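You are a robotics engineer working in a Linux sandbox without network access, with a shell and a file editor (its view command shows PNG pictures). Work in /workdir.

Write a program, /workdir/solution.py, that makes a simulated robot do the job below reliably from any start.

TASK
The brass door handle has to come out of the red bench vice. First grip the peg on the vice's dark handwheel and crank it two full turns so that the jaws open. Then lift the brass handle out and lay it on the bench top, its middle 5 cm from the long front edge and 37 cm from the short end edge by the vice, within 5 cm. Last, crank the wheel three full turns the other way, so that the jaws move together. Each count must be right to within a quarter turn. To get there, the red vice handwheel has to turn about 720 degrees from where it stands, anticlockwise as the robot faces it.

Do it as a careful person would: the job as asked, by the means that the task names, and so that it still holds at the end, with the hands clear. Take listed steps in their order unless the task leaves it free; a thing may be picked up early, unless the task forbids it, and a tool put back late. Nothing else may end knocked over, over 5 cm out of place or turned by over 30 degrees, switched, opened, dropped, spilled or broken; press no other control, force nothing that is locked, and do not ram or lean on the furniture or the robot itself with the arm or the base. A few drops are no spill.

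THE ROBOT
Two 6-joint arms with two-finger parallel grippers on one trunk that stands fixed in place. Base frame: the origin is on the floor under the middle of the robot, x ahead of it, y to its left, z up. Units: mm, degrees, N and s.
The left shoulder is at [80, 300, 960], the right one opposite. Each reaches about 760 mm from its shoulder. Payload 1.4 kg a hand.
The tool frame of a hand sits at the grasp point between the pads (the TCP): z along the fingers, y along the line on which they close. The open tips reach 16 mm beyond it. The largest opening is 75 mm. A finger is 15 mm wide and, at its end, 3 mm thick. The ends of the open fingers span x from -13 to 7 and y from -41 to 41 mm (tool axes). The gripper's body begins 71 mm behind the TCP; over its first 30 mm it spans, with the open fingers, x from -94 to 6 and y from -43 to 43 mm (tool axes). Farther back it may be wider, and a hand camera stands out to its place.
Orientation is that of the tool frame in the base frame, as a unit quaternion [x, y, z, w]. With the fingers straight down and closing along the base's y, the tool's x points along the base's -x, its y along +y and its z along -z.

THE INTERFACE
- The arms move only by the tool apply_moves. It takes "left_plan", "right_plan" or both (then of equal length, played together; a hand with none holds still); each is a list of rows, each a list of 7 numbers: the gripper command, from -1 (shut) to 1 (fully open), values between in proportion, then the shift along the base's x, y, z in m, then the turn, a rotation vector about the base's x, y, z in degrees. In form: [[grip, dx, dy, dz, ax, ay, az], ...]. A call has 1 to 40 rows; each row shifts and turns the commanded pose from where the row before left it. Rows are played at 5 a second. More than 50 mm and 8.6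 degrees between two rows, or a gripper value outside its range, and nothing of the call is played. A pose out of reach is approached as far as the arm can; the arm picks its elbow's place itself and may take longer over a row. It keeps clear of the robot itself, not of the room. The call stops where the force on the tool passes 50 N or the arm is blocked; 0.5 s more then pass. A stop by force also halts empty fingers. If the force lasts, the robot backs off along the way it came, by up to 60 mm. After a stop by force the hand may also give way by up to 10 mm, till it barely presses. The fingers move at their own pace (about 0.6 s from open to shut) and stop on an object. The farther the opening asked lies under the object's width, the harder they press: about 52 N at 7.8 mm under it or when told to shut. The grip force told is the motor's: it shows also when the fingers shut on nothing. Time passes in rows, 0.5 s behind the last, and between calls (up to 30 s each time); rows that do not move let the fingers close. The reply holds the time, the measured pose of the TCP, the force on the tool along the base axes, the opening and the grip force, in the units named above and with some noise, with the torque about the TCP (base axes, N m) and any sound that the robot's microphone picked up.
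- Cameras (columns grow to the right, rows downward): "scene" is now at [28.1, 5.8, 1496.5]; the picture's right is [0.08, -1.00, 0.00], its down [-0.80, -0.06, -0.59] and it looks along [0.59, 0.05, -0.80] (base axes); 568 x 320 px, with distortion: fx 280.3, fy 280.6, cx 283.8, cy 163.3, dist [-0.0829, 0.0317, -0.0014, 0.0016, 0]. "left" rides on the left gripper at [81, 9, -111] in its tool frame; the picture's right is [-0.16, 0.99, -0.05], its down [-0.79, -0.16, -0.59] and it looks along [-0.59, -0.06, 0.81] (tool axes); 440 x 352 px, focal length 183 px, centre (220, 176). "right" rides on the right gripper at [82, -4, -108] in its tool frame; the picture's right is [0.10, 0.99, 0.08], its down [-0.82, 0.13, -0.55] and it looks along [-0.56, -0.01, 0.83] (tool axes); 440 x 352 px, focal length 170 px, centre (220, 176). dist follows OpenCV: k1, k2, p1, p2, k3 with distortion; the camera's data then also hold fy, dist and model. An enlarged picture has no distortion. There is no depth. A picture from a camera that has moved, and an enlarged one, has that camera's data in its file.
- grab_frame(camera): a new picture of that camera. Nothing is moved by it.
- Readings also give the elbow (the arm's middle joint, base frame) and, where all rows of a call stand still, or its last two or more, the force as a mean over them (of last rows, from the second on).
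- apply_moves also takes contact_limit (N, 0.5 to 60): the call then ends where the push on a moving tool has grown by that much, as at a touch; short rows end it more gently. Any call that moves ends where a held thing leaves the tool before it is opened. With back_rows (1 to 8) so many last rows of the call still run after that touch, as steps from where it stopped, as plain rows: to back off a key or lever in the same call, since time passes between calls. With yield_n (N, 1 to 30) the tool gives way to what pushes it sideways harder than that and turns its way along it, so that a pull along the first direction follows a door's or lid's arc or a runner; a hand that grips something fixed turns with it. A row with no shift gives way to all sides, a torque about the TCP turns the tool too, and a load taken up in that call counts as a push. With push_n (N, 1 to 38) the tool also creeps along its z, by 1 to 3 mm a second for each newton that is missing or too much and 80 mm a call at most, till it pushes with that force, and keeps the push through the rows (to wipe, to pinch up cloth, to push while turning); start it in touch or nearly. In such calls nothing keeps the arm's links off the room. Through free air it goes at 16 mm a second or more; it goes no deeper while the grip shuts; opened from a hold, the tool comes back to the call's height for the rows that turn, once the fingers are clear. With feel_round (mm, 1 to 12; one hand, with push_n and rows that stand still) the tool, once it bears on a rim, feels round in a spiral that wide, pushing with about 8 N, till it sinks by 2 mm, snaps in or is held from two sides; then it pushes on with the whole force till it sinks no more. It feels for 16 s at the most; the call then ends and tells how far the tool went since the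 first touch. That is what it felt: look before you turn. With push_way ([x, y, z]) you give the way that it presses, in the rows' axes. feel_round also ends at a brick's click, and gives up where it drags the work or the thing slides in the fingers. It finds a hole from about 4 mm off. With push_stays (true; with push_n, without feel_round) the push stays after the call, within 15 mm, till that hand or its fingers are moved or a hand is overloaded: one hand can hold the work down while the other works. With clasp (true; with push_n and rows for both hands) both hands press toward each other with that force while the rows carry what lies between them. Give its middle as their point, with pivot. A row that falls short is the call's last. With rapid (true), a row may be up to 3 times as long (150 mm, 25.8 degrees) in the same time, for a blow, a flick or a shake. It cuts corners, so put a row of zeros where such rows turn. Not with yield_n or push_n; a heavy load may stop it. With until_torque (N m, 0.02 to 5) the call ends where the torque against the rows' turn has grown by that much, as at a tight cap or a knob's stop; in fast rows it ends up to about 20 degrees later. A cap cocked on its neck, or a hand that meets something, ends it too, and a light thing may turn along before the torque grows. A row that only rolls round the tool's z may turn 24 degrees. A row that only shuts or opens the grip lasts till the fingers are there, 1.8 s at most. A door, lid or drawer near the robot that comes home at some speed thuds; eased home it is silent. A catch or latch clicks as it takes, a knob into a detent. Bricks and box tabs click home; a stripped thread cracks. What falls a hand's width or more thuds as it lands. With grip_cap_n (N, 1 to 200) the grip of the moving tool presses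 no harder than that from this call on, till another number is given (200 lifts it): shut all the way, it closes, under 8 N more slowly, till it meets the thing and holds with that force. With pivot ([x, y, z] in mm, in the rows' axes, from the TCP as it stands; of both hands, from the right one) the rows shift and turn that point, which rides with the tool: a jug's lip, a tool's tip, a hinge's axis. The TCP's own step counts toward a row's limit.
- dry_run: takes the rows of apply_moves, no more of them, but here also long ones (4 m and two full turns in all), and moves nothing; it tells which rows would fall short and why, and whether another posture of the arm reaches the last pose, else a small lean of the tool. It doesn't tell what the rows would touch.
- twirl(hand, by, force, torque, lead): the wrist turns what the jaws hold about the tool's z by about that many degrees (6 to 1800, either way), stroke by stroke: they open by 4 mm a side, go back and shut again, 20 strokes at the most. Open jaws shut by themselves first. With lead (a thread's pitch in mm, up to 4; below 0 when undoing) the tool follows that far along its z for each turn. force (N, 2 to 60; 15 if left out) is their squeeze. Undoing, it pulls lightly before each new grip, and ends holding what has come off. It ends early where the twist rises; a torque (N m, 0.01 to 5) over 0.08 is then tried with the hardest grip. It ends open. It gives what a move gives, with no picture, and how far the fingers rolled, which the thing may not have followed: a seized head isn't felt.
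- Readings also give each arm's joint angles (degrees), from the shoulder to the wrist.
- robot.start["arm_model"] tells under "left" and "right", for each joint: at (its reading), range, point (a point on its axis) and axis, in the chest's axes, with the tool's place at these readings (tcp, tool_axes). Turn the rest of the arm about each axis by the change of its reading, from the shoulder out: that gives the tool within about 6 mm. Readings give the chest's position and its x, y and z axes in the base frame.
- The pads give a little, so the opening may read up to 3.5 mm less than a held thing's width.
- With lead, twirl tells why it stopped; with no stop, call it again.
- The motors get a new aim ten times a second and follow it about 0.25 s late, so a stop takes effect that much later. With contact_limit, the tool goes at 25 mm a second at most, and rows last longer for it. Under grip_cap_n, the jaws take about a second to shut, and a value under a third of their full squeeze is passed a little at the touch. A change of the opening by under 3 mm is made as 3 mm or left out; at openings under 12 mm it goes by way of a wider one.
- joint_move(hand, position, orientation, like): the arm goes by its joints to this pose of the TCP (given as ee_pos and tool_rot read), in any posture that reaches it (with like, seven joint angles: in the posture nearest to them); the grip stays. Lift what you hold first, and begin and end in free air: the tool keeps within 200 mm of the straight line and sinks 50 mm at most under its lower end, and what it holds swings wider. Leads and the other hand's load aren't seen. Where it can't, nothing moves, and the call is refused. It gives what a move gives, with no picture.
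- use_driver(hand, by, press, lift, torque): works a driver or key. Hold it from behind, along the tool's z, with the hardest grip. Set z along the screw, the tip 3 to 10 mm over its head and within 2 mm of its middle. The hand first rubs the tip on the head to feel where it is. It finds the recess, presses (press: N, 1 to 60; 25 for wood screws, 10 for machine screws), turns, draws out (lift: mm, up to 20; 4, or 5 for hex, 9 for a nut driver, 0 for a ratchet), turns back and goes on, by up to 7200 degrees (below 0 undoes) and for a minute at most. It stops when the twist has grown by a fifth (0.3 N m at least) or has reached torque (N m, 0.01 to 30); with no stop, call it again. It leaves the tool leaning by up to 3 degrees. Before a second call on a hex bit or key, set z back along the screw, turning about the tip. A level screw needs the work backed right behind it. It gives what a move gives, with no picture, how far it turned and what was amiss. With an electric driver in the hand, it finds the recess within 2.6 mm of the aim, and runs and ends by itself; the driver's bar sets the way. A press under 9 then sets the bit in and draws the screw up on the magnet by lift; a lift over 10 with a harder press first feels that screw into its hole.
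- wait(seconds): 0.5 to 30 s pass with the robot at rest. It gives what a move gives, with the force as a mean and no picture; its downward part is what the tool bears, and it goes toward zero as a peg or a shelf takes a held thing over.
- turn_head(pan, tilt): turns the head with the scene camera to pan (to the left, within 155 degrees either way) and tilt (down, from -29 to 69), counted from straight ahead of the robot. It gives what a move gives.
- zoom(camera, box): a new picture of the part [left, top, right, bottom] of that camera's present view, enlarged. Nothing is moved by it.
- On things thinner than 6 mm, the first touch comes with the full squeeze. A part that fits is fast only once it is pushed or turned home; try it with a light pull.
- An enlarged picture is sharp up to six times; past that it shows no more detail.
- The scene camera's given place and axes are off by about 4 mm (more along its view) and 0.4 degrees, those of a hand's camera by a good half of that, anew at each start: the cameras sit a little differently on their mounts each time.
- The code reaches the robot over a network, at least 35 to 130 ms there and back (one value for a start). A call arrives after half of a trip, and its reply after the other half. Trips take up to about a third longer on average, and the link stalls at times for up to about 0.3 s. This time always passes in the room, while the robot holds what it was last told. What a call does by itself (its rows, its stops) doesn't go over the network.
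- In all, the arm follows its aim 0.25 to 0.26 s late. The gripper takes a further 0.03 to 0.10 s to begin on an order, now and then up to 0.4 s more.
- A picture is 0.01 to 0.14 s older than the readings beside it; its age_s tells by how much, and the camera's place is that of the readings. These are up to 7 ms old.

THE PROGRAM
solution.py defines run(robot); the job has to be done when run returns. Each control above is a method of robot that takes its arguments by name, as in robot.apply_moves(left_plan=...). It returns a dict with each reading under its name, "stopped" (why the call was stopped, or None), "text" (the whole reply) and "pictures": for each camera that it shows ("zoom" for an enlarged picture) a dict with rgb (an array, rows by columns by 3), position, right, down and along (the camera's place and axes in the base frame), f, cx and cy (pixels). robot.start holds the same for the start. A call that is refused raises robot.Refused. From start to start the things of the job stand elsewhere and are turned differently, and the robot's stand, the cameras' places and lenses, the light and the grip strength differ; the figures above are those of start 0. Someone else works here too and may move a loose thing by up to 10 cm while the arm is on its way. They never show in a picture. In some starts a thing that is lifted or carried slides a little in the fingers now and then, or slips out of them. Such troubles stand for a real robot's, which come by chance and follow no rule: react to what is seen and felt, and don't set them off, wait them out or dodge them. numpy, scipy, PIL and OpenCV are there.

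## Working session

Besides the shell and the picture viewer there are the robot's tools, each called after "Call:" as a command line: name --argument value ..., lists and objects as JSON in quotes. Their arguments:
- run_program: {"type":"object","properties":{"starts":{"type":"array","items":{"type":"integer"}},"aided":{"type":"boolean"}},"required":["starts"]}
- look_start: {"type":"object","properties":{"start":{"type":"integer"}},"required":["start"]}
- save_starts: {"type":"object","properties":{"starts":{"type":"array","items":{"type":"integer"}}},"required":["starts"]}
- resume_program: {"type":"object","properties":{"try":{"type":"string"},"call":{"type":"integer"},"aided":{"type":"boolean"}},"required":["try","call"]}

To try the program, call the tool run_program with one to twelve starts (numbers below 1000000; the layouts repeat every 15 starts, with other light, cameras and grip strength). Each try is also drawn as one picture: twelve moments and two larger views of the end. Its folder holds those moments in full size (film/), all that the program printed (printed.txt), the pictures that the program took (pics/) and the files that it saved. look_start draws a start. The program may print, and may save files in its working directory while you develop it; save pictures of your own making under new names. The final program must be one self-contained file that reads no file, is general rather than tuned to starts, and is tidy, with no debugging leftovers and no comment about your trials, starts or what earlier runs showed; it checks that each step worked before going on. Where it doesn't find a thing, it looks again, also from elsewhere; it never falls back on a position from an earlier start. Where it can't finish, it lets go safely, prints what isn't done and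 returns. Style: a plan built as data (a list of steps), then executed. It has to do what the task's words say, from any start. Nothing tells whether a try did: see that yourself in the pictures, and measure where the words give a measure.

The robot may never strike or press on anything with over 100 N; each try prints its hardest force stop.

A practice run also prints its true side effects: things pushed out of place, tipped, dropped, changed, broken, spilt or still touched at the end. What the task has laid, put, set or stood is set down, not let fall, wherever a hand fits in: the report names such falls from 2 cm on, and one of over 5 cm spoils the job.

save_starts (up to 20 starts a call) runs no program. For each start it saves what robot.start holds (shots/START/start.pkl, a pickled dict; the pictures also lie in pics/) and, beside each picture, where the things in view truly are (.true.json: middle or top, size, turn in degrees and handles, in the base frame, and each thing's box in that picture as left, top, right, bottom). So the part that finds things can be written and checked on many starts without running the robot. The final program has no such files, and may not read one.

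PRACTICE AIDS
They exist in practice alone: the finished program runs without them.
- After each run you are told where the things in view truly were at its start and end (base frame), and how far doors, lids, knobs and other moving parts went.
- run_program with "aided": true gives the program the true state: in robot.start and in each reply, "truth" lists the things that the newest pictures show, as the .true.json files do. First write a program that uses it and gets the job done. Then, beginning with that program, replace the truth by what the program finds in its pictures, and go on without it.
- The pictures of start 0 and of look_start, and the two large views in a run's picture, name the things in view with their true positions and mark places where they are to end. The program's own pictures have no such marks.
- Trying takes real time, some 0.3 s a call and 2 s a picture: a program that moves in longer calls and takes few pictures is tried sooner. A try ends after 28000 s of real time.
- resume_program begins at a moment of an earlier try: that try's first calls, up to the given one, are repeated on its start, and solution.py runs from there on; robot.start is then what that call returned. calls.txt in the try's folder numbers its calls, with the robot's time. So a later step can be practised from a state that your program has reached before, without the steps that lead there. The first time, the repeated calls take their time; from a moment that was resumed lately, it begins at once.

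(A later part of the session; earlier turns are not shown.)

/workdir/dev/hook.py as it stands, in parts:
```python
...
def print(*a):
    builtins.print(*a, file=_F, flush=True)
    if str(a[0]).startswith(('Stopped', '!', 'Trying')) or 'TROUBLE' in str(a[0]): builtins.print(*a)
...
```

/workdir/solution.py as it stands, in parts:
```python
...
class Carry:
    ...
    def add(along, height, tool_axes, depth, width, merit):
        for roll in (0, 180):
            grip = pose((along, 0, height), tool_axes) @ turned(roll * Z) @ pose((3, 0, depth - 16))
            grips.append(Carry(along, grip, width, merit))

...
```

```bash
cd /workdir && sed -n 420,900p solution.py
```

```text
        self.targets = self.pixels + (best - reach + between)[:, None] * self.normals
        self.weights = score.max(axis=1)
        return self.weights

    def misses(self, view, placed):
        """Pixels from each point to its edge."""
        points = np.empty_like(self.points)
        for group, matrix in placed.items():
            points[self.group == group] = apply(matrix, self.points[self.group == group])
        return ((view.project(points) - self.targets) * self.normals).sum(axis=1)


def agreement(view, scene, groups):
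    """The share of these groups' outline that lies on edges of the right colour."""
    outline = Outline(view, scene, groups)
    weights = outline.match(3)
    near = norm(outline.targets - outline.pixels, axis=1) < 1.6
    return np.sum(near & (weights > 0.15)) / max(len(weights), 20)


def best_guess(view, scenes, group):
    """The scene in which the group's outline meets the best edges."""
    def merit(scene):
        weights = Outline(view, scene, (group,), hiding=()).match(3)
        return weights.sum() / max(len(weights), 20)
    return max(scenes, key=merit)


def refine(scene, views, doubts, groups=EVERYTHING, reaches=(10, 7, 5, 4, 3)):
    """Fit the fields named in doubts, and each camera's error, to the edges."""
    spreads = [np.atleast_1d(doubt) for doubt in (*doubts.values(), *(v.doubt for v in views))]
    cuts, spread = np.cumsum([len(s) for s in spreads])[:-1], np.concatenate(spreads)
    values = np.zeros(len(spread))
    values[-6 * len(views):] = np.concatenate([view.error / view.doubt for view in views])

    def unpack(values):
        pieces = np.split(values * spread, cuts)
        return (scene.changed(dict(zip(doubts, pieces))),
                [view.corrected(error) for view, error in zip(views, pieces[len(doubts):])])

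    def misses(values, outlines):
        guess, cameras = unpack(values)
        placed = guess.placements()
        return np.concatenate([o.misses(view, placed) for o, view in zip(outlines, cameras)])

    for reach in reaches:
        guess, cameras = unpack(values)
        outlines = [Outline(view, guess, set(groups) - {"bench"} if view.on_hand else groups, groups)
                    for view in cameras]
        trust = 0.3 * np.concatenate([outline.match(reach) for outline in outlines])
        miss, identity = misses(values, outlines), np.eye(len(values))
        slopes = np.column_stack([misses(values + 1e-3 * row, outlines) - miss for row in identity]) * 1e3
        change = np.zeros(len(values))
        for width in reach * np.array([1, 0.7, 0.5, 0.35, 0.25, 0.25]):
            weighted = slopes.T * trust / (1 + ((miss + slopes @ change) / width) ** 2)
            change = -np.linalg.solve(weighted @ slopes + identity, weighted @ miss + values)
        values = values + change
    return unpack(values)


def colour_match(view, scene, groups, reach):
    """Slide a drawing of the groups over the picture: best merit and its pixel shift."""
    placed = scene.placements()
    pieces = [(apply(placed[part.group], part.points), part.colour)
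              for part in PARTS if part.group in groups]
    pieces.sort(key=lambda piece: -norm(piece[0].mean(axis=0) - view.eye))
    merit, energy = 0, 1e-6
    for colour in {own for _, own in pieces} & set(view.colours):
        drawing = np.zeros_like(view.free)
        for points, own in pieces:
            view.fill(drawing, points, float(own == colour))
        drawing, seen = cv2.pyrDown(drawing), cv2.pyrDown(view.colours[colour] * view.free)
        drawing -= cv2.GaussianBlur(drawing, (0, 0), 6)
        merit = merit + cv2.matchTemplate(np.pad(seen, reach // 2), drawing, cv2.TM_CCORR)
        energy += np.sum(drawing ** 2)
    _, best, _, place = cv2.minMaxLoc(merit)
    return best / np.sqrt(energy), 2 * (np.array(place) - reach // 2)


def red_spots(view, height):
    """Red patches that could be a vice within reach, taken to be at that height."""
    mask = cv2.morphologyEx(np.uint8(view.colours["red"] > 0.6), cv2.MORPH_CLOSE, np.ones((9, 9)))
    _, _, stats, centres = cv2.connectedComponentsWithStats(mask)
    spots = []
    for area, ray in zip(stats[1:, cv2.CC_STAT_AREA], view.rays(centres[1:])):
        depth = (height - view.eye[2]) / min(ray[2], -1e-3)
        spot, width = view.eye + depth * ray, np.sqrt(area) * depth / view.focal
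        if norm(spot[:2]) < 1100 and 50 < width < 260:
            spots.append((abs(np.log(width / 130)), spot))
    return [spot for _, spot in sorted(spots, key=lambda pair: pair[0])]


def recognise_vice(view, spot):
    """Fit the vice to a close view of a red spot, its size not yet known."""
    facing = bearing(spot) - 90
    groups, guesses = ("body", "slide"), []
    for yaw, farther in itertools.product(np.arange(-84, 85, 8) + facing, (0.92, 1, 1.08)):
        scene = Scene(view.eye + farther * (spot - view.eye), yaw)
        merit, shift = colour_match(view, scene, groups, 70)
        origin = view.eye + view.depth(scene.origin) * view.rays(view.project(scene.origin) + shift)
        guesses.append((merit, replace(scene, origin=origin)))
    guesses.sort(key=lambda pair: -pair[0])
    doubts = {"origin": (40, 40, 40), "yaw": 8, "gap": 5}
    fits = [refine(scene, [view], doubts, groups, (12, 10, 7, 5, 4))[0] for _, scene in guesses[:3]]
    return max(fits, key=lambda scene: agreement(view, scene, groups))


def seek_peg(view, scene):
    return best_guess(view, [replace(scene, peg=scene.peg + a) for a in range(-180, 180, 3)], "peg")


def seek_bench_corner(view, scene):
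    scene = replace(scene, end=-300)
    scene = best_guess(view, [replace(scene, front=y) for y in range(-150, -20, 2)], "bench")
    return best_guess(view, [replace(scene, end=x) for x in range(-300, -70, 2)], "bench")


def align_hand_view(view, scene, groups, middle):
    """Turn and shift a hand's camera till the groups round that point lie where they are seen."""
    pivot, guesses = pose(view.pivot), []

    def placed(camera):
        return view.corrected(step_between(pivot, camera @ np.linalg.inv(view.given) @ pivot))

    sight = middle - view.eye
    for farther, roll in itertools.product(np.linspace(-0.16, 0.16, 9), (-7, -3.5, 0, 3.5, 7)):
        moved = placed(nudge(view.camera, np.r_[-farther * sight, roll * unit(sight)]))
        merit, shift = colour_match(moved, scene, groups, 80)
        seen = unit(moved.rays(moved.project(middle) + shift))
        swing = np.r_[0, 0, 0, np.degrees(np.cross(seen, unit(sight)))]
        guesses.append((merit, placed(nudge(moved.camera, swing))))
    guesses.sort(key=lambda pair: -pair[0])
    fits = [refine(scene, [guess], {}, groups, (20, 14, 10, 7, 5, 4))[1][0] for _, guess in guesses[:4]]
    return max(fits, key=lambda fit: agreement(fit, scene, groups))


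class HandleSearch:
    """Rates the ways in which the handle could lie on the vice and the bench.

    A place is x, y and yaw of the handle in the vice frame. Its height and
    pitch follow from what it would rest on; roll tells which face is up.
    """

    CELL = 4                # mm to a cell of the height map, pixels to one of the depth map
    CORNER = (-300, -200)   # where the height map begins
    STATIONS = np.linspace(-HALF_LENGTH, HALF_LENGTH, 21)
    NEARBY = [((4, 16, 1), 2)]                                  # spans of the place, and spacing
    ALL_ROUND = [((270, 170, 90), 9), ((12, 12, 10), 2)]

    def __init__(self, view, scene):
        self.view, self.scene = view, scene
        cells = self.CELL * np.mgrid[:150, :240][::-1].reshape(2, -1).T + self.CORNER
        above = scene.point("body", FAR * Z)
        rays = (scene.point("body", np.insert(cells, 2, 0, axis=1)) - above) / FAR
        heights = FAR - scene.depths(above, rays, FIXTURES).min(axis=0)
        self.heights = np.float32(heights.clip(-1000)).reshape(150, 240)
        pixels = np.mgrid[:view.size[1]:self.CELL, :view.size[0]:self.CELL][::-1]
        depths = scene.depths(view.eye, view.rays(pixels.reshape(2, -1).T), VICE).min(axis=0)
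        self.depths = np.float32(depths.clip(0, 2000)).reshape(pixels.shape[1:])
        self.pixels_per_mm = view.focal / view.depth(scene.point("handle"))
        blur = functools.partial(cv2.GaussianBlur, ksize=(0, 0), sigmaX=5 * self.pixels_per_mm)
        self.brass = blur(view.colours["brass"])
        self.tarnish = ramp(blur(view.colours["tarnish"]), 0, 0.4) * ramp(self.brass, 0.1, 0.3)

    def rest(self, places, roll):
        """The handle's middle and axes at each place."""
        at_foot = abs(abs(self.STATIONS) - FOOT_AT) <= 10
        under = {0: np.where(at_foot, HALF_HEIGHT, -5), 180: HALF_HEIGHT}.get(roll, HALF_WIDTH)
        yaw, pitches, lifts = np.radians(places[:, 2]), np.radians(np.arange(-45, 46, 3)), []
        span = self.STATIONS[:, None] * np.c_[np.cos(yaw), np.sin(yaw)][:, None]
        middles, span = np.float32(places[:, None, :2] - self.CORNER), np.float32(span)
        for cos, sin in np.float32(np.c_[np.cos(pitches), np.sin(pitches)]):
            ground = pick(self.heights, (middles + cos * span) / self.CELL)
            lifts.append((ground + np.float32(cos * under - sin * self.STATIONS)).max(axis=1))
        angles = np.c_[yaw, -pitches[np.argmin(lifts, axis=0)], np.full(len(yaw), np.radians(roll))]
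        return np.c_[places[:, :2], np.min(lifts, axis=0)], Rotation.from_euler("ZYX", angles).as_matrix()

    def merits(self, places, roll):
        """Brass where the handle would show, none beside it, and tarnish if its top shows."""
        middles, axes = self.rest(places, roll)

        def seen(image, xs, y, z):
            local = np.array(list(itertools.product(xs, y, z)))
            points = self.scene.point("body", middles[:, None] + local @ axes.swapaxes(1, 2))
            pixels = self.view.project(points)
            shown = pick(self.depths, pixels / self.CELL) > self.view.depth(points)
            return (shown * (pick(image, pixels) - 0.35)).sum(axis=1), pixels

        bar, pixels = seen(self.brass, 0.95 * self.STATIONS, [0], [BAR_AT])
        feet, _ = seen(self.brass, (-FOOT_AT, FOOT_AT), (-9, 0, 9), [-11])
        beyond, _ = seen(self.brass, HALF_LENGTH * np.r_[-1.25, -1.1, 1.1, 1.25], (-3, 3), [BAR_AT])
        tarnish, _ = seen(self.tarnish, 0.9 * self.STATIONS[::2], [0], [HALF_HEIGHT])
        eye = self.scene.to_vice(self.view.camera)[:3, 3]
        top_shows = np.clip(((eye - middles) * axes[:, :, 2]).sum(axis=1) / 200, -1, 1)
        way = pixels[:, -1:] - pixels[:, :1]
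        aside = 23 * self.pixels_per_mm * way[..., ::-1] * (-1, 1) / norm(way, axis=2, keepdims=True)
        beside = sum(pick(self.brass, (pixels + side * aside).clip(0, self.view.size - 1))
                     for side in (-1, 1))
        return bar + feet + 0.5 * top_shows * tarnish - 0.7 * beyond - 0.7 * beside.sum(axis=1)

    def best(self, stages):
        """For each face up, the best pose round the last one, with its merit."""
        found = []
        for roll in (0, 90, 180, 270):
            place = np.r_[self.scene.handle[:2, 3], bearing(self.scene.handle[:, 0])]
            for spans, spacing in stages:
                places = place + grid(*((-span, span) for span in spans), spacing)
                places[:, 2] = wrap(2 * places[:, 2]) / 2       # its two ends are alike
                places = places[(places[:, 0] > self.scene.end) & (places[:, 1] > self.scene.front - 30)]
                merits = np.concatenate([self.merits(some, roll) for some in np.array_split(places, 4)])
                place = places[merits.argmax()]
            (middle,), (axes,) = self.rest(place[None], roll)
            found.append((merits.max(), pose(middle, axes)))
        return found


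def seek_handle(view, scene):
    """The scene with the handle where the view shows it, near its last place or not; else None."""
    _, (view,) = refine(scene, [view], {}, FIXTURES)
    search, fits = HandleSearch(view, scene), [(0, None)]
    for stages, favour in ((search.NEARBY, 0.15), (search.ALL_ROUND, 0)):
        for merit, handle in search.best(stages):
            fit, (seen,) = refine(replace(scene, handle=handle), [view],
                                  {"handle": (6, 6, 0.7, 3, 2, 3)}, reaches=(6, 5, 4, 3))
            merit = agreement(seen, fit, ("handle",)) + merit / 10
            if merit > 2 * GOOD_FIT:
                fits.append((merit + favour, fit))
    return max(fits, key=lambda pair: pair[0])[1]


# ---------------------------------------------------------------------- arms

WIDE_OPEN = 75
JOINTS = [0, 1, 3, 4, 5, 6]     # the readings that are real joints
STRAIGHT_ELBOW = 15
MOST_TRIM = 80                  # an arm that needs more is held back by something


class Arm:
    """One arm. Its poses are true ones: the readings plus the error last seen."""

    def __init__(self, robot, side):
        self.robot, self.side, self.reply = robot, side, robot.start
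        self.outward = 1 if side == "left" else -1
        model = robot.start["arm_model"][side]
        chest = pose(robot.start["chest position"], np.transpose(robot.start["chest axes"]))
        self.zero = np.array(model["at"])[JOINTS]
        self.lowest, self.highest = np.array(model["range"])[JOINTS].T
        self.pivots = apply(chest, model["point"])[JOINTS]
        self.axes = [chest[:3, :3] @ unit(model["axis"][i]) for i in JOINTS]
        self.model_tool = chest @ pose(model["tcp"], np.transpose(model["tool_axes"]))
        self.length = norm(np.diff(self.pivots[1:4], axis=0), axis=1).sum()     # shoulder to wrist
        self.lowest[2] = STRAIGHT_ELBOW
        self.aim = self.reading         # the commanded pose
        self.error = np.zeros(6)        # from the reading to the true pose
        self.trim = np.zeros(6)         # added to commands against sag and friction
        self.opening = self.gap

    @property
    def reading(self):
        axes = Rotation.from_quat(self.reply[f"{self.side}_tool_rot"]).as_matrix()
        return pose(self.reply[f"{self.side}_ee_pos"], axes)

    @property
    def tool(self):
        return nudge(self.reading, self.error)

    @property
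    def gap(self):
        return self.reply[f"{self.side}_finger_gap"]

    @property
    def angles(self):
        return np.array(self.reply[f"{self.side}_joint angles"])[JOINTS]

    def forward(self, angles):
        """The tool's pose and the joints' points and axes at these angles."""
        moved, points, axes = np.eye(4), [], []
        for point, axis, change in zip(self.pivots, self.axes, angles - self.zero):
            points.append(apply(moved, point))
            axes.append(moved[:3, :3] @ axis)
            turn = rotation(change * axis)
            moved = moved @ pose(point - turn @ point, turn)
        return moved @ self.model_tool, np.array(points), np.array(axes)

    def solve(self, tool, angles=None):
        """Joint angles for a pose, and the least room to a limit or to full stretch (-1: none)."""
        wanted = nudge(tool, -self.error)
        if angles is None:
            wrist = apply(wanted, -180 * Z) - self.pivots[0]
            angles = np.array([bearing(wrist) * self.axes[0][2], 20, 100, 0, 90, 0])
        for _ in range(25):
            reached, points, axes = self.forward(angles)
            miss = step_between(reached, wanted) * (1, 1, 1, 3, 3, 3)
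            if norm(miss) < 1:
                stretch = self.length - norm(points[3] - points[1])
                return angles, min(*(angles - self.lowest), *(self.highest - angles), stretch)
            slopes = np.c_[np.radians(np.cross(axes, reached[:3, 3] - points)), 3 * axes]
            change = np.linalg.solve(slopes @ slopes.T + 0.02 * np.eye(6), slopes @ miss)
            angles = np.clip(angles + change * min(1, 30 / abs(change).max()), self.lowest, self.highest)
        return angles, -1

    def room(self, tools, angles=None):
        """The least room along these poses."""
        least = np.inf
        for tool in tools:
            angles, room = self.solve(tool, angles)
            least = min(least, room)
            if least < 0:
                break
        return least

    def within_reach(self, tools):
        return [tool for tool in tools if self.room([tool]) > 7]

    def rest_pose(self, swing):
        """High up and swung outward, out of the head camera's way."""
        return pose(self.pivots[0]) @ turned(self.outward * swing * Z) @ pose((330, 0, 130)) @ turned(150 * Y)

    def play(self, steps, **options):
        """Play steps as rows; False if the robot stopped early."""
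        grip = 2 * min(self.opening, WIDE_OPEN) / WIDE_OPEN - 1
        for first in range(0, len(steps), 40):
            batch = steps[first:first + 40]
            rows = [np.r_[grip, step[:3] / 1000, step[3:]].tolist() for step in batch]
            lag = step_between(self.reading, self.aim)
            self.reply = self.robot.apply_moves(**{f"{self.side}_plan": rows}, **options)
            for step in batch:
                self.aim = nudge(self.aim, step)
            if self.reply["stopped"] or "out of reach" in self.reply["text"]:
                self.aim = self.reading if self.reply["stopped"] else nudge(self.reading, lag)
                return False
        return True

    def move(self, tools, speed=120, **options):
        """Go through the poses at about that many mm a second."""
        steps, last = [], self.aim
        for tool in tools:
            for command in line(last, nudge(nudge(tool, -self.error), self.trim), speed / 5, 8.5):
                steps.append(step_between(last, command))
                last = command
        return self.play(steps, **options)

    def settle(self, tool, within=2.0, tries=5):
        """Trim the command till the soft arm rests at the pose; return the miss."""
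        for _ in range(tries):
            miss = step_between(self.tool, tool)
            trim = self.trim + 0.8 * miss
            if max(norm(miss[:3]), norm(miss[3:])) < within or norm(trim[:3]) > MOST_TRIM:
                break
            self.trim = trim
            if not self.move([tool], 60):
                break
        return norm(step_between(self.tool, tool)[:3])

    def relax(self):
        self.trim = np.zeros(6)

    def lower(self):
        """Go down till something bears the load, so that the soft arm stops following."""
        for _ in range(25):
            if self.reading[2, 3] - self.aim[2, 3] > 8 or not self.play([np.r_[-5 * Z, 0, 0, 0]] * 2):
                break

    def set_fingers(self, opening, rows=3):
        self.opening = opening
        self.play([np.zeros(6)] * rows)

    def route(self, scene, goal):
        """Poses that lead to the goal within reach and clear of the bench and the vice."""
        start, hand = self.tool, hand_points(WIDE_OPEN)
        ends = [min(scene.clearance(apply(tool, hand)) - 8, 30) for tool in (start, goal)]
        halfway = nudge(start, step_between(start, goal) / 2)
        detours = [[]] + [[raised(halfway, up)] for up in (60, 120)]
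        detours += [[raised(start, first), raised(goal, last)]
                    for first, last in itertools.product((0, 60, 120), repeat=2)]
        detours += [[raised(start, first), self.rest_pose(swing), raised(goal, last)]
                    for swing, first, last in itertools.product((0, 35), (0, 100), (0, 60))]
        for detour in detours:
            stops = [start, *detour, goal]
            tools = [tool for a, b in zip(stops, stops[1:]) for tool in line(a, b)]
            needed = [min(30, *(room + 0.15 * norm(tool[:3, 3] - end[:3, 3])
                                for room, end in zip(ends, (start, goal)))) for tool in tools]
            if (all(scene.clearance(apply(tool, hand)) > room for tool, room in zip(tools, needed))
                    and self.room(tools, self.angles) > 1):
                return stops[1:]
        raise Mishap(f"the {self.side} arm has no clear way")

    def travel(self, scene, goal):
        """Take the open, empty hand to the goal."""
        self.relax()
        self.opening = WIDE_OPEN
        for _ in range(3):
            self.move(self.route(scene, goal))
            if norm(step_between(self.tool, goal)[:3]) < 20:
                return
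            self.aim = self.reading
        raise Mishap(f"the {self.side} arm was stopped on its way")


# ------------------------------------------------------------------- looking

ATTEMPTS = 6        # at each step
WHEEL_DOUBTS = {"gap": 4, "peg": 6}
FIRST_DOUBTS = {"origin": (40, 40, 40), "yaw": 3, "front": 5, "end": 5,
                "handle": (10, 5, 0.5, 2, 2, 3), **WHEEL_DOUBTS}


class Job:
    """The robot and what it knows so far."""

    def __init__(self, robot):
        self.robot = robot
        self.arms = [Arm(robot, side) for side in ("left", "right")]
        self.wide = View(robot.start["pictures"]["scene"])
        self.scene = None
        self.wheel_goal = None      # the peg's angle that the turns so far should give
        self.carry = None           # how the handle is held
        self.laid = False           # whether the handle was set down, and not let fall
        self.tried = []             # the hand's poses in the grips of the handle so far

    def turn_head(self, pan, tilt):
        self.robot.turn_head(pan=float(np.clip(pan, -150, 150)), tilt=float(np.clip(tilt, -25, 68)))
        self.wide = View(self.robot.grab_frame(camera="scene")["pictures"]["scene"])

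    def face(self, point, aside=0):
        way = unit(point - self.wide.eye)
        if aside or way @ self.wide.camera[:3, 2] < 0.99:
            self.turn_head(bearing(way) + aside, -np.degrees(np.arcsin(way[2])))

    def zoom(self, camera, size, pixel, times):
        half = size / times / 2
        middle = np.clip(pixel, half, size - half)
        frame = [int(value) for value in np.r_[middle - half, middle + half]]
        return self.robot.zoom(camera=camera, box=frame)["pictures"]["zoom"]

    def head_view(self, point, height=300, aside=0):
        """An enlarged picture round the point that spans about that many mm."""
        self.face(point, aside)
        wide = self.wide
        times = np.clip(wide.size[1] * wide.depth(point) / wide.focal / height, 1.1, 6)
        return View(self.zoom("scene", wide.size, wide.project(point), times))

    def hand_view(self, arm, point, times=1.5):
        """An enlarged picture round the point from the hand's camera."""
        at_start = View(self.robot.start["pictures"][arm.side])
        in_hand = apply(np.linalg.inv(arm.tool), point)
        pixel = at_start.project(apply(arm.model_tool, in_hand))
        arm.reply = self.robot.wait(seconds=0.5)
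        picture = self.zoom(arm.side, at_start.size, pixel, times)
        return View(picture, arm.reading, arm.gap).corrected(arm.error)

    def rest_hands(self, farther=0):
        """Take both hands up and aside, out of the line of sight to the vice."""
        for arm in self.arms:
            place = arm.rest_pose(max(35, arm.outward * bearing(self.scene.origin) + 30) + farther)
            if norm(step_between(arm.tool, place)[:3]) > 30:
                arm.travel(self.scene, place)

    def looks(self, point, height):
        """Views of the point from the head, each with the head and the hands placed differently."""
        for aside, farther in ((0, 0), (14, 15), (-14, 30)):
            self.rest_hands(farther)
            yield self.head_view(point, height, aside)


def search_vice(job):
    """Look all round for the vice; True once it is recognised."""
    for pan in (None, 0, 50, -50, 100, -100):
        if pan is not None:
            job.turn_head(pan, 45)
        for spot in red_spots(job.wide, job.robot.start["chest position"][2])[:3]:
            view = job.head_view(spot, 380)
            scene = recognise_vice(view, spot)
            if min(agreement(view, scene, (group,)) for group in ("body", "slide")) > GOOD_FIT:
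                job.scene = seek_bench_corner(view, seek_peg(view, scene))
                return True
    return False


def find_vice(job):
```

```bash
cd /workdir && sed -n 900,1432p solution.py
```

```text
def find_vice(job):
    if search_vice(job):
        return
    for arm in job.arms:        # an arm may hide it
        arm.move([raised(arm.tool, 130), arm.rest_pose(35)], contact_limit=20)
    if not search_vice(job):
        raise Trouble("no vice is in sight")


def survey(job):
    """Fit the vice, its peg, the handle and the bench's corner with the arms out of the way."""
    for view in job.looks(job.scene.point("body", (-20, -40, 0)), 320):
        scene, _ = refine(job.scene, [view], FIRST_DOUBTS, ("body", "slide"))
        scene = seek_bench_corner(view, seek_peg(view, scene))
        scene = best_guess(view, [scene.changed({"handle": np.r_[x, np.zeros(5)]})
                                  for x in range(-30, 31, 2)], "handle")
        scene, (view,) = refine(scene, [view], FIRST_DOUBTS, reaches=(6, 5, 4, 3))
        if min(agreement(view, scene, (group,)) for group in EVERYTHING) > 0.8 * GOOD_FIT:
            job.scene, job.wheel_goal = scene, scene.peg
            return
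    raise Trouble("the peg, the handle and the bench's corner were not all made out")


def overview(job, arm, point):
    """The vice as the hand's camera sees it from well above the bench, or None."""
    facing = pose(point, rotation(bearing(point - arm.pivots[0]) * Z))
    tools = [drawn_back(facing @ turned(pitch * Y), distance)
             for distance in (260, 340, 420, 500) for pitch in (130, 145, 115)]
    job.rest_hands()
    for tool in arm.within_reach(tools)[:3]:
        arm.travel(job.scene, tool)
        view = job.hand_view(arm, point, norm(tool[:3, 3] - point) / 150)
        view = align_hand_view(view, job.scene, VICE, point)
        if agreement(view, job.scene, VICE) > GOOD_FIT:
            return view
    return None


def measure(job):
    """Learn the size of things, and so their distance, from the hands' lines of sight."""
    point = job.scene.point("body", (0, -30, 0))
    views = [job.head_view(point, 320), *(overview(job, arm, point) for arm in job.arms)]
    views = [view for view in views if view is not None]
    if len(views) < 2:
        raise Trouble("neither hand's camera made out the vice")
    job.scene, _ = refine(job.scene, views, {**FIRST_DOUBTS, "scale": 0.04}, reaches=(6, 5, 4, 3))


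def read_wheel(job):
    """Correct the count of the strokes by the peg's angle as the head sees it."""
    expected = job.scene
    for view in job.looks(expected.point("body", (0, -50, 0)), 260):
        scene, (view,) = refine(expected, [view], WHEEL_DOUBTS, ("body", "slide"))
        scene, (view,) = refine(seek_peg(view, scene), [view], WHEEL_DOUBTS, VICE, (5, 4, 3))
        if min(agreement(view, scene, (group,)) for group in VICE) > 0.8 * GOOD_FIT:
            job.scene = expected.cranked(scene.peg - expected.peg)
            return
    raise Trouble("the wheel could not be read")


def calibrate(job, arm, tools, groups, point, doubts):
    """Learn the hand's error from a picture of the groups, taken from the first pose that serves."""
    for tool in tools:
        arm.travel(job.scene, tool)
        view = align_hand_view(job.hand_view(arm, point), job.scene, groups, point)
        scene, (view,) = refine(job.scene, [view], doubts)
        if agreement(view, scene, groups) > GOOD_FIT and norm(view.error / view.doubt) < 7:
            job.scene, arm.error = scene, view.error
            return
    raise Mishap(f"the {arm.side} hand's camera did not make out what it was to grip")


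# ------------------------------------------------------------------ cranking
# The peg is fixed to the wheel, so the hand has to roll with it: the wheel is
# cranked in strokes, and between them the open hand rolls back round the peg.

LONGEST_STROKE = 180


def peg_grip(scene, roll, tilt, short=0):
    """The hand's pose on the peg (or short of it), tilted and then rolled round the peg."""
    place = scene.to_vice(pose(scene.point("peg", (CRANK_RADIUS, PEG_END + 20 - short, 0))))
    axes = rotation(-roll * Y) @ rotation(-tilt * X) @ np.column_stack([-Z, -X, Y])
    return scene.to_base(pose(place[:3, 3], axes)) @ pose((6, 0, 3))


def stroke_poses(scene, roll, tilt, angle, every=7.5):
    return [peg_grip(scene.cranked(a), roll + a, tilt)
            for a in np.linspace(0, angle, int(np.ceil(abs(angle) / every)) + 1)]


def plan_stroke(arm, scene, remaining):
    """Roll, tilt and angle of the longest stroke that the arm can make."""
    for longest in range(LONGEST_STROKE, 0, -30):
        angle = remaining / np.ceil(abs(remaining) / (longest + 8))
        for tilt in (0, 15, 30):
            rolls = [middle - angle / 2 for middle in (0, -15, 15, -30, 30)]
            room, roll = max((arm.room(stroke_poses(scene, r, tilt, angle, 30)), r) for r in rolls)
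            if room > 7:
                return roll, tilt, angle
    raise Trouble("the wheel is out of reach")


def crank_arm(job):
    """The arm that reaches round the wheel most easily."""
    def ease(arm):
        return max(arm.room([peg_grip(job.scene.cranked(a), 0, tilt) for a in range(0, 360, 60)])
                   for tilt in (0, 15, 30))
    return max(job.arms, key=ease)


def reach_peg(job, arm):
    """Look at the peg from the hand, then put the open fingers round it."""
    looks = [peg_grip(job.scene, roll, tilt, 85) for roll in (0, -30, 30) for tilt in (15, 30, 45, 60)]
    calibrate(job, arm, arm.within_reach(looks)[:4], VICE, job.scene.point("slide", (0, -90, 0)), {})
    roll, tilt, _ = plan_stroke(arm, job.scene, job.wheel_goal - job.scene.peg)
    for way_in in ((roll, tilt), (0, 15), (0, 30)):
        tools = [peg_grip(job.scene, *way_in, short) for short in (55, 25, 0)]
        if arm.room(tools) > 5:
            arm.travel(job.scene, tools[0])
            arm.settle(tools[0], 3)
            arm.move(tools, 50)
            return way_in
    raise Trouble("the peg is out of reach")


def make_stroke(job, arm, held):
    """Roll back from the (roll, tilt) held, grip and crank. Returns those at the end, and success."""
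    roll, tilt, angle = plan_stroke(arm, job.scene, job.wheel_goal - job.scene.peg)
    count = int(norm(np.subtract(held, (roll, tilt))) / 8) + 2
    arm.relax()
    arm.move([peg_grip(job.scene, *between) for between in np.linspace(held, (roll, tilt), count)])
    if arm.settle(peg_grip(job.scene, roll, tilt), 3) > 10:
        return (roll, tilt), False
    before = arm.tool
    arm.set_fingers(0)
    went_well = holds_peg(job, arm)
    if went_well:
        arm.relax()
        went_well = arm.move(stroke_poses(job.scene, roll, tilt, angle)) and holds_peg(job, arm)
    rolled = -step_between(before, arm.tool)[3:] @ job.scene.frame[:3, 1]
    rolled = angle / 2 + wrap(rolled - angle / 2)
    job.scene = job.scene.cranked(rolled)
    arm.set_fingers(WIDE_OPEN)
    return (roll + rolled, tilt), went_well and abs(rolled) > abs(angle) / 2


def holds_peg(job, arm):
    return abs(arm.gap - 2 * PEG_RADIUS * job.scene.scale) < 4


def leave_peg(job, arm, held):
    for way_out in (held, (0, 15), (0, 30)):
        tools = [peg_grip(job.scene, *between) for between in np.linspace(held, way_out, 6)]
        tools += [peg_grip(job.scene, *way_out, short) for short in (30, 60)]
        if arm.room(tools) > 3:
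            break
    arm.relax()
    arm.move(tools, 80)


def crank_to_goal(job, arm):
    """Make strokes till the head sees the peg at the angle that the count calls for."""
    for _ in range(ATTEMPTS):
        try:
            held, went_well = reach_peg(job, arm), True
            while went_well and abs(job.wheel_goal - job.scene.peg) > 12:
                held, went_well = make_stroke(job, arm, held)
            leave_peg(job, arm, held)
        except Mishap as mishap:
            print(f"Trying again: {mishap}")
        read_wheel(job)
        off = abs(job.wheel_goal - job.scene.peg)
        if off < 25:
            return
    raise Trouble(f"the wheel is {off:.0f} degrees off its count")


def crank(job, turns):
    """Crank the wheel by its peg and check each turn. Turns above zero are anticlockwise."""
    arm = crank_arm(job)
    read_wheel(job)
    for _ in range(abs(turns)):
        job.wheel_goal += 360 * np.sign(turns)
        crank_to_goal(job, arm)


# ---------------------------------------------------------------- the handle
# In the vice the handle lies under the jaws' pads and only its ends stick out.
# It is taken by a foot, moved to the middle of the gap and lifted between the pads
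# till its other foot passes over the slide. It is heavy and the bench's edge is
# near, so it is carried low.

FOOT_SECTION = np.array([(y * side, z) for y, z in ((HALF_WIDTH, -HALF_HEIGHT), (12, HALF_HEIGHT))
                         for side in (-1, 1)])
BAR_SECTION = np.array(list(itertools.product((-12, 12), (5, HALF_HEIGHT))))
FOOT_SLANTS = (0, 46, 53, 90, 127, 134, 180, 226, 233, 270, 307, 314)   # across faces or diagonals
BAR_SLANTS = {0: 12, 15: 8, 27: 9, 35: 3, 45: -25, 60: -20, 75: 3, 90: 12}     # and their merits
SPARE = 18          # how much wider than the handle the fingers open
EMPTY = 8           # fingers that are closer than this hold nothing
OVER_JAWS = JAW_TOP + HALF_HEIGHT + 22
OVER_BENCH = BENCH_TOP + HALF_HEIGHT + 38
SAG = 45            # how far the soft arm sinks under the handle's weight
FREE_PLAY = 40      # how far the handle can be drawn along the jaws before a foot nears the slide
RISES = {1: 0, 0.55: -22, 0.1: -36}     # and their merits; a stretched arm has to stay low


@dataclass(eq=False)
class Carry:
    """One way to take the handle to its place. Poses of the handle are in the vice frame."""

    along: float        # where on the handle the fingers are
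    grip: np.ndarray    # the tool's pose in the handle's frame
    width: float
    merit: float
    arm: Arm = None
    landing: np.ndarray = None
    rise: float = 1     # the hand's lift in the vice, as a share of the far foot's

    @property
    def has_turned(self):
        """Whether the fingers' gap tells that the handle has turned between them."""
        return abs(self.arm.gap - self.width) > 5

    def tool(self, scene, handle):
        return scene.to_base(handle @ self.grip)

    def tipped(self, handle, dip, roll=0):
        """The handle turned about the grip: its far end dipped, and rolled along its length."""
        pivot = apply(handle, self.along * X)
        return pose(pivot) @ turned((roll, -np.sign(self.along) * dip, 0)) @ pose(-pivot) @ handle


@functools.lru_cache(None)
def handle_grips():
    """Grips across a foot, across the bar and on a foot's flanks.

    Each is slanted round the handle and leans along it. Far from the handle's
    middle only a grip across a diagonal keeps it from swinging down.
    """
    grips = []

    def axes(slant, lean=0):
        return rotation(slant * X) @ rotation((180 + lean) * Y)

    def add(along, height, tool_axes, depth, width, merit):
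        for roll in (0, 180):
            grip = pose((along, 0, height), tool_axes) @ turned(roll * Z) @ pose((3, 0, depth - 16))
            grips.append(Carry(along, grip, width, merit))

    feet = (-FOOT_AT, FOOT_AT)
    for along, slant, lean in itertools.product(feet, FOOT_SLANTS, range(-60, 61, 5)):
        add(along, 0, axes(slant, lean), 12, np.ptp(FOOT_SECTION @ axes(slant)[1:, 1]),
            (0 if slant % 90 else -8) - abs(lean) / 10)
    for along, first, lean, depth in itertools.product(
            (-45, -20, 0, 20, 45), BAR_SLANTS, range(-50, 51, 10), (12, 4)):
        for slant in {first % 360, -first % 360, 180 - first, 180 + first}:
            add(along, BAR_AT, axes(slant, lean), depth, np.ptp(BAR_SECTION @ axes(slant)[1:, 1]),
                BAR_SLANTS[first] + depth - along ** 2 / 45 - abs(lean) / 10)
    for along, slant in itertools.product(feet, range(90, 271, 10)):
        add(along, -9, axes(slant) @ rotation(90 * Z), 8, 20, -30)
    return grips


def levelled(handle, point, yaw=0):
    """The handle level at that point, with the same face up."""
    roll = Rotation.from_matrix(handle[:3, :3]).as_euler("ZYX", degrees=True)[2]
    return pose(point) @ turned(yaw * Z) @ turned(90 * round(roll / 90) * X)


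def between_jaws(scene):
    x, y, z = apply(scene.handle, np.outer(HandleSearch.STATIONS, X)).T
    return np.any((abs(x) < 55) & (-scene.gap - 5 < y) & (y < 5) & (z < JAW_TOP))


def way_out(scene, carry, aside=0, higher=0):
    """The handle's poses as it is lifted clear. The gripped end enters between the pads first."""
    x, y, z = scene.handle[:3, 3]
    if not between_jaws(scene):
        return [raised(scene.handle, up) for up in (20, 32 if x > 120 else max(OVER_JAWS - z, 32))]
    middle = aside - scene.gap / 2
    centred = nudge(scene.handle, np.r_[0, middle - y, 0, 0, 0, -bearing(scene.handle[:, 0])])
    far_foot = apply(centred, np.insert(FOOT_SECTION, 0, -FOOT_AT, axis=1))[:, 2].min()
    up = np.clip(SLIDE_TOP + 26 - far_foot, 28, 48)
    drawn = max(FREE_PLAY - x, 0) if carry.along > 0 else 0

    def lifted(shift, near, far):
        near *= carry.rise
        return carry.tipped(pose((shift, 0, near)) @ centred, np.degrees((near - far) / (2 * FOOT_AT)))

    way = [lifted(a * drawn, b * up, c * up)
           for a, b, c in ((0.3, 0.3, -0.03), (0.7, 0.65, 0.1), (1, 1, 0.45))]
    if carry.along < 0:
        return way + [levelled(centred, (x, middle, OVER_JAWS))]
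    way += [lifted(max(stop - x, drawn), up + higher, up + higher) for stop in (FREE_PLAY, 85, 125)]
    return way + [levelled(centred, (max(x, 160), middle, OVER_BENCH))]


def over_landing(scene, carry):
    height = way_out(scene, carry)[-1][2, 3]
    return levelled(carry.landing, (*carry.landing[:2, 3], height), bearing(carry.landing[:, 0]))


def landings(scene, carry, goal):
    """Poses in which to set the handle down, tipped so that it meets the bench before the fingers do."""
    askew = bearing(scene.handle[:, 0])
    for yaw in (0, -20, 20) if abs(askew) < 20 else np.linspace(0, askew, 4):
        handle = levelled(scene.handle, goal + 20 * ramp(abs(yaw), 20, 45) * Y, yaw)
        _, forward, up = (handle @ carry.grip)[:3, 2]
        roll = np.clip(bearing((-up, -forward)) / 2.2, -22, 22)
        yield carry.tipped(raised(handle, 7), 3, roll), abs(yaw)


def room_for(scene, carry):
    """The arm's least room over the whole carry; it has to aim higher as it takes up the weight."""
    tool = carry.tool(scene, scene.handle)
    way = [*way_out(scene, carry), over_landing(scene, carry)]
    aloft = [raised(carry.tool(scene, handle), SAG * ramp(number, -1, 1.25))
             for number, handle in enumerate(way)]
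    return carry.arm.room([drawn_back(tool, 70), tool, *aloft, carry.tool(scene, carry.landing)])


def clear_carries(scene, goal):
    """The grips and landings in which the hand keeps off the vice and the bench."""
    for carry in handle_grips():
        tool = carry.tool(scene, scene.handle)
        if tool[2, 2] > -0.3:
            continue
        hand, shut = hand_points(round(carry.width + SPARE)), hand_points(round(carry.width))
        clear = min(scene.clearance(apply(tool, hand), VICE),
                    scene.clearance(apply(tool, hand), ("bench",)) + 10)
        if clear < 4:
            continue
        tools = [drawn_back(tool, 30)] + [carry.tool(scene, h) for h in way_out(scene, carry)]
        clear = min(clear, *(scene.clearance(apply(tool, shut), VICE) for tool in tools))
        for landing, askew in landings(scene, carry, goal):
            last = carry.tool(scene, landing)
            least = min(clear, scene.clearance(apply(last, hand), VICE),
                        scene.clearance(apply(last, shut[shut[:, 2] < -30]), ("bench",)) + 6)
            if least > 3:
                merit = carry.merit + 45 * np.sqrt(ramp(least, 3, 17)) - askew
                yield replace(carry, landing=landing, merit=merit)


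def plan_carry(job, goal):
    """The arm, grip and landing with the most room to take the handle to the goal, or None."""
    scene, best, best_merit = job.scene, None, -np.inf
    for carry in sorted(clear_carries(scene, goal), key=lambda carry: -carry.merit):
        tool = carry.tool(scene, scene.handle)
        repeats = sum(norm(step_between(tool, old)) < 30 for old in job.tried)
        for rise, arm in itertools.product(RISES if between_jaws(scene) else [1], job.arms):
            option, merit = replace(carry, arm=arm, rise=rise), carry.merit + RISES[rise] - 10 * repeats
            if merit + 40 <= best_merit:
                break
            ease = 40 * np.sqrt(ramp(room_for(scene, option), 1, 25))
            if ease and merit + ease > best_merit:
                best, best_merit = option, merit + ease
    return best


def find_handle(job):
    """Seek the handle round its last place; if it has moved, make sure in a close view."""
    last = job.scene.point("body", (*job.scene.handle[:2, 3], -15))
    for view in job.looks(last, 260):
        scene = seek_handle(view, job.scene) or seek_handle(job.head_view(last, 440), job.scene)
        if scene and norm(scene.point("handle") - last) > 45:
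            view = job.head_view(scene.point("handle"), 260)
            scene = seek_handle(view, scene)
        if scene:
            job.scene = scene
            return
    raise Trouble("the handle is not in sight")


def choose_carry(job, goal):
    """Plan a carry and learn that hand's error; plan anew if the error leaves little room."""
    carry = None
    for _ in range(2):
        carry = plan_carry(job, goal) or carry
        if carry is None:
            raise Trouble("no arm can take the handle to its place")
        tool = carry.tool(job.scene, job.scene.handle)
        groups = (*VICE, "handle") if norm(tool[:3, 3] - job.scene.origin) < 130 else ("handle",)
        job.tried.append(tool)
        calibrate(job, carry.arm, [drawn_back(tool, 70), drawn_back(tool, 100)], groups,
                  job.scene.point("handle", 0.5 * carry.along * X), {"handle": (4, 3, 1, 3, 2, 2)})
        if room_for(job.scene, carry) > 6:
            break
    return carry


def grip_handle(job, carry):
    """Put the fingers round the handle, wider where there is room, and shut them."""
    arm, tool = carry.arm, carry.tool(job.scene, job.scene.handle)
    narrow, wide = (job.scene.clearance(apply(tool, hand_points(round(carry.width + spare))), FIXTURES)
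                    for spare in (SPARE, 2 * SPARE))
    arm.opening = carry.width + SPARE * (2 if wide > min(narrow - 2, 20) else 1)
    for short in (40, 0):
        arm.move([drawn_back(tool, short)], 50)
        if arm.settle(drawn_back(tool, short), 2.5, 3) > 9:
            raise Mishap("the hand did not get to the handle")
    arm.set_fingers(0, 4)
    leeway = 5 if abs(carry.along) == FOOT_AT else 16       # the bar may turn to lie flat on the pads
    if arm.gap < EMPTY or abs(arm.gap - carry.width * job.scene.scale) > leeway:
        raise Mishap("the fingers did not get a good hold of the handle")
    job.carry, job.laid = replace(carry, width=arm.gap), False


def end_carry(job):
    """Note where the handle left the hand."""
    handle = job.scene.to_vice(job.carry.arm.tool) @ np.linalg.inv(job.carry.grip)
    job.scene, job.carry = replace(job.scene, handle=handle), None


def carry_to(job, handle, speed=50, within=3, tries=4):
    """Bring the held handle to that pose; return how far it stays off."""
    carry, arm = job.carry, job.carry.arm
    tool = carry.tool(job.scene, handle)
    miss = arm.settle(tool, within, tries * arm.move([tool], speed))
    if arm.gap < EMPTY:
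        end_carry(job)
        raise Mishap("the handle slipped out of the fingers")
    return miss


def lift_handle(job):
    """Lift the handle clear; if it catches, go back a little and try higher and to the side."""
    carry, arm, reached = job.carry, job.carry.arm, 0
    for aside, higher in ((0, 0), (5, 15), (-5, 30)):
        way = way_out(job.scene, carry, aside, higher)
        for reached in range(max(reached - 2, 0), len(way)):
            trim, miss = arm.trim, carry_to(job, way[reached], within=4 if reached else 2.5)
            if miss > 20 or miss > 8 and arm.reply[f"{arm.side}_force"][2] < -9:
                break
        else:
            return
        arm.trim = trim
        arm.move([arm.tool], 50)
        if carry.has_turned:
            break
    raise Mishap("the handle catches in the vice")


def lay_handle(job):
    carry = job.carry
    over = over_landing(job.scene, carry)
    carry_to(job, over, 100, tries=0)
    if not carry.has_turned:
        carry_to(job, nudge(over, 0.4 * step_between(over, carry.landing)), 80, 5, 2)
    if not carry.has_turned:
        carry.arm.relax()
        carry_to(job, carry.landing, 35, tries=0)
    let_go(job)


def set_down(job):
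    """Lower the handle till it rests. If it hangs by one end, lay it over away from the vice."""
    arm, away = job.carry.arm, job.scene.frame[:3, 0]
    arm.lower()
    height = job.scene.clearance([arm.tool[:3, 3]], FIXTURES) - HALF_HEIGHT
    if height > 40 and arm.gap > EMPTY:
        arc = [np.sin(angle) * away + (np.cos(angle) - 1) * Z for angle in np.radians((30, 60, 90))]
        arm.relax()
        arm.move([pose(height * shift) @ arm.tool for shift in arc], 40)
    job.laid = arm.gap > EMPTY
    end_carry(job)


def let_go(job):
    """Set down what is held, open the fingers and draw the hands back."""
    if job.carry:
        set_down(job)
    for arm in job.arms:
        near = job.scene.clearance(apply(arm.tool, hand_points(WIDE_OPEN))) < 25
        if near or arm.opening < WIDE_OPEN - 2:
            arm.relax()
            arm.set_fingers(max(arm.opening, arm.gap + 12))
            arm.move([drawn_back(arm.tool, 25), raised(drawn_back(arm.tool, 60), 15)], 40)


def move_handle(job, from_front, from_end):
    """Lay the handle on the bench, its middle that far from the two edges, unless it lies there."""
    scene = job.scene
    goal = np.array([scene.end + from_end / scene.scale, scene.front + from_front / scene.scale,
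                     BENCH_TOP + HALF_HEIGHT])
    for attempts_left in reversed(range(ATTEMPTS + 1)):
        find_handle(job)
        off = norm(job.scene.handle[:3, 3] - goal)
        if job.laid and off < 34:
            return
        if not attempts_left:
            raise Trouble(f"the handle is {off:.0f} mm from its place")
        try:
            grip_handle(job, choose_carry(job, goal))
            lift_handle(job)
            lay_handle(job)
        except Mishap as mishap:
            print(f"Trying again: {mishap}")
            let_go(job)


# ------------------------------------------------------------------ the plan

HANDLE_PLACE = {"from_front": 50, "from_end": 370}
PLAN = [
    ("find the vice", find_vice, {}),
    ("survey the vice, the handle and the bench", survey, {}),
    ("measure their size and distance", measure, {}),
    ("crank the jaws open by two turns", crank, {"turns": 2}),
    ("lay the handle on the bench", move_handle, HANDLE_PLACE),
    ("crank the jaws together by three turns", crank, {"turns": -3}),
    ("see that the handle still lies in its place", move_handle, HANDLE_PLACE),
]


def stand_down(job):
    """Set down what is held and take the hands clear."""
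    if job.scene is not None:
        with contextlib.suppress(Trouble, job.robot.Refused):
            let_go(job)
            job.rest_hands()


def run(robot):
    job = Job(robot)
    for number, (name, step, arguments) in enumerate(PLAN):
        try:
            step(job, **arguments)
        except (Trouble, robot.Refused) as trouble:
            stand_down(job)
            print(f"Stopped: {trouble}. Not done:", "; ".join(entry[0] for entry in PLAN[number:]))
            return
        print(f"Done: {name}")
```

```bash
cd /workdir && awk 'length>110{print FILENAME": "FNR": "length}' solution.py; python3 - <<'E'
import ast,re,collections
src=open('/workdir/solution.py').read()
t=ast.parse(src)
defs=set()
for n in ast.walk(t):
    if isinstance(n,(ast.FunctionDef,ast.ClassDef)): defs.add(n.name)
    if isinstance(n,ast.Name) and isinstance(n.ctx,ast.Store): defs.add(n.id)
    if isinstance(n,ast.Attribute) and isinstance(n.ctx,ast.Store): defs.add(n.attr)
    if isinstance(n,ast.alias): defs.add(n.asname or n.name)
    if isinstance(n,ast.arg): defs.add(n.arg)
used=collections.Counter()
for n in ast.walk(t):
    if isinstance(n,ast.Name) and isinstance(n.ctx,ast.Load): used[n.id]+=1
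    if isinstance(n,ast.Attribute) and isinstance(n.ctx,ast.Load): used[n.attr]+=1
print([d for d in defs if not used[d]])
print(re.findall(r'open\(|pickle|truth|\.save|imwrite|np\.load',src))
E
cp solution.py dev/clean_v2.py; cat dev/chk.py
```

```text
['_', '__init__', 'run']
[]
import numpy as np
SIZE={3:(2224,857),4:(2218,855),5:(2222,856),8:(2219,855),9:(2226,858),10:(2226,858)}
def chk(st,h,b,yaw,w):
    L,W=SIZE.get(st%15,(2180,840))
    out=[]
    for dy in (-.5,0,.5):
        a=np.radians(yaw+dy); ex=np.array([np.cos(a),np.sin(a)]); ey=np.array([-ex[1],ex[0]])
        d=np.array(h[:2])-b[:2]
        out.append((d@ex+L/2,d@ey+W/2))
    e,f=out[1]
    print(st,'end %.0f front %.0f off %.0f (worst with yaw rounding %.0f) dz %d'%(e,f,np.hypot(e-370,f-50),max(np.hypot(e-370,f-50) for e,f in out),h[2]-b[2]),'open err %.0f close err %.0f'%(w[1]-w[0]-720,w[1]-w[2]-1080))
if __name__=='__main__':
    chk(200,(652,-82,907),(943,-864,890),-96,(1740,2437.1,1404.1))
    chk(201,(558,-197,901),(265,-965,884),-138,(1740,2455.4,1388.2))
    chk(202,(589,-175,905),(419,-961,890),-129,(1740,2458.7,1377.1))
    chk(203,(569,-218,920),(270,-1000,903),-138,(1740,2433.1,1388.4))
    chk(204,(554,-186,912),(315,-997,894),-133,(1740,2449.8,1386.6))
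    chk(205,(675,-134,905),(1003,-895,891),-93,(1740,2453,1390.4))
    chk(206,(543,-169,902),(316,-955,885),-133,(1740,2457.6,1379.8))
    chk(207,(514,-282,893),(178,-1025,876),-142,(1740,2457.6,1380.8))
    chk(208,(524,-255,889),(191,-991,872),-141,(1740,2456.8,1381.6))
    chk(209,(468,315,888),(828,-426,871),-91,(1788,2502.5,1432.7))
```

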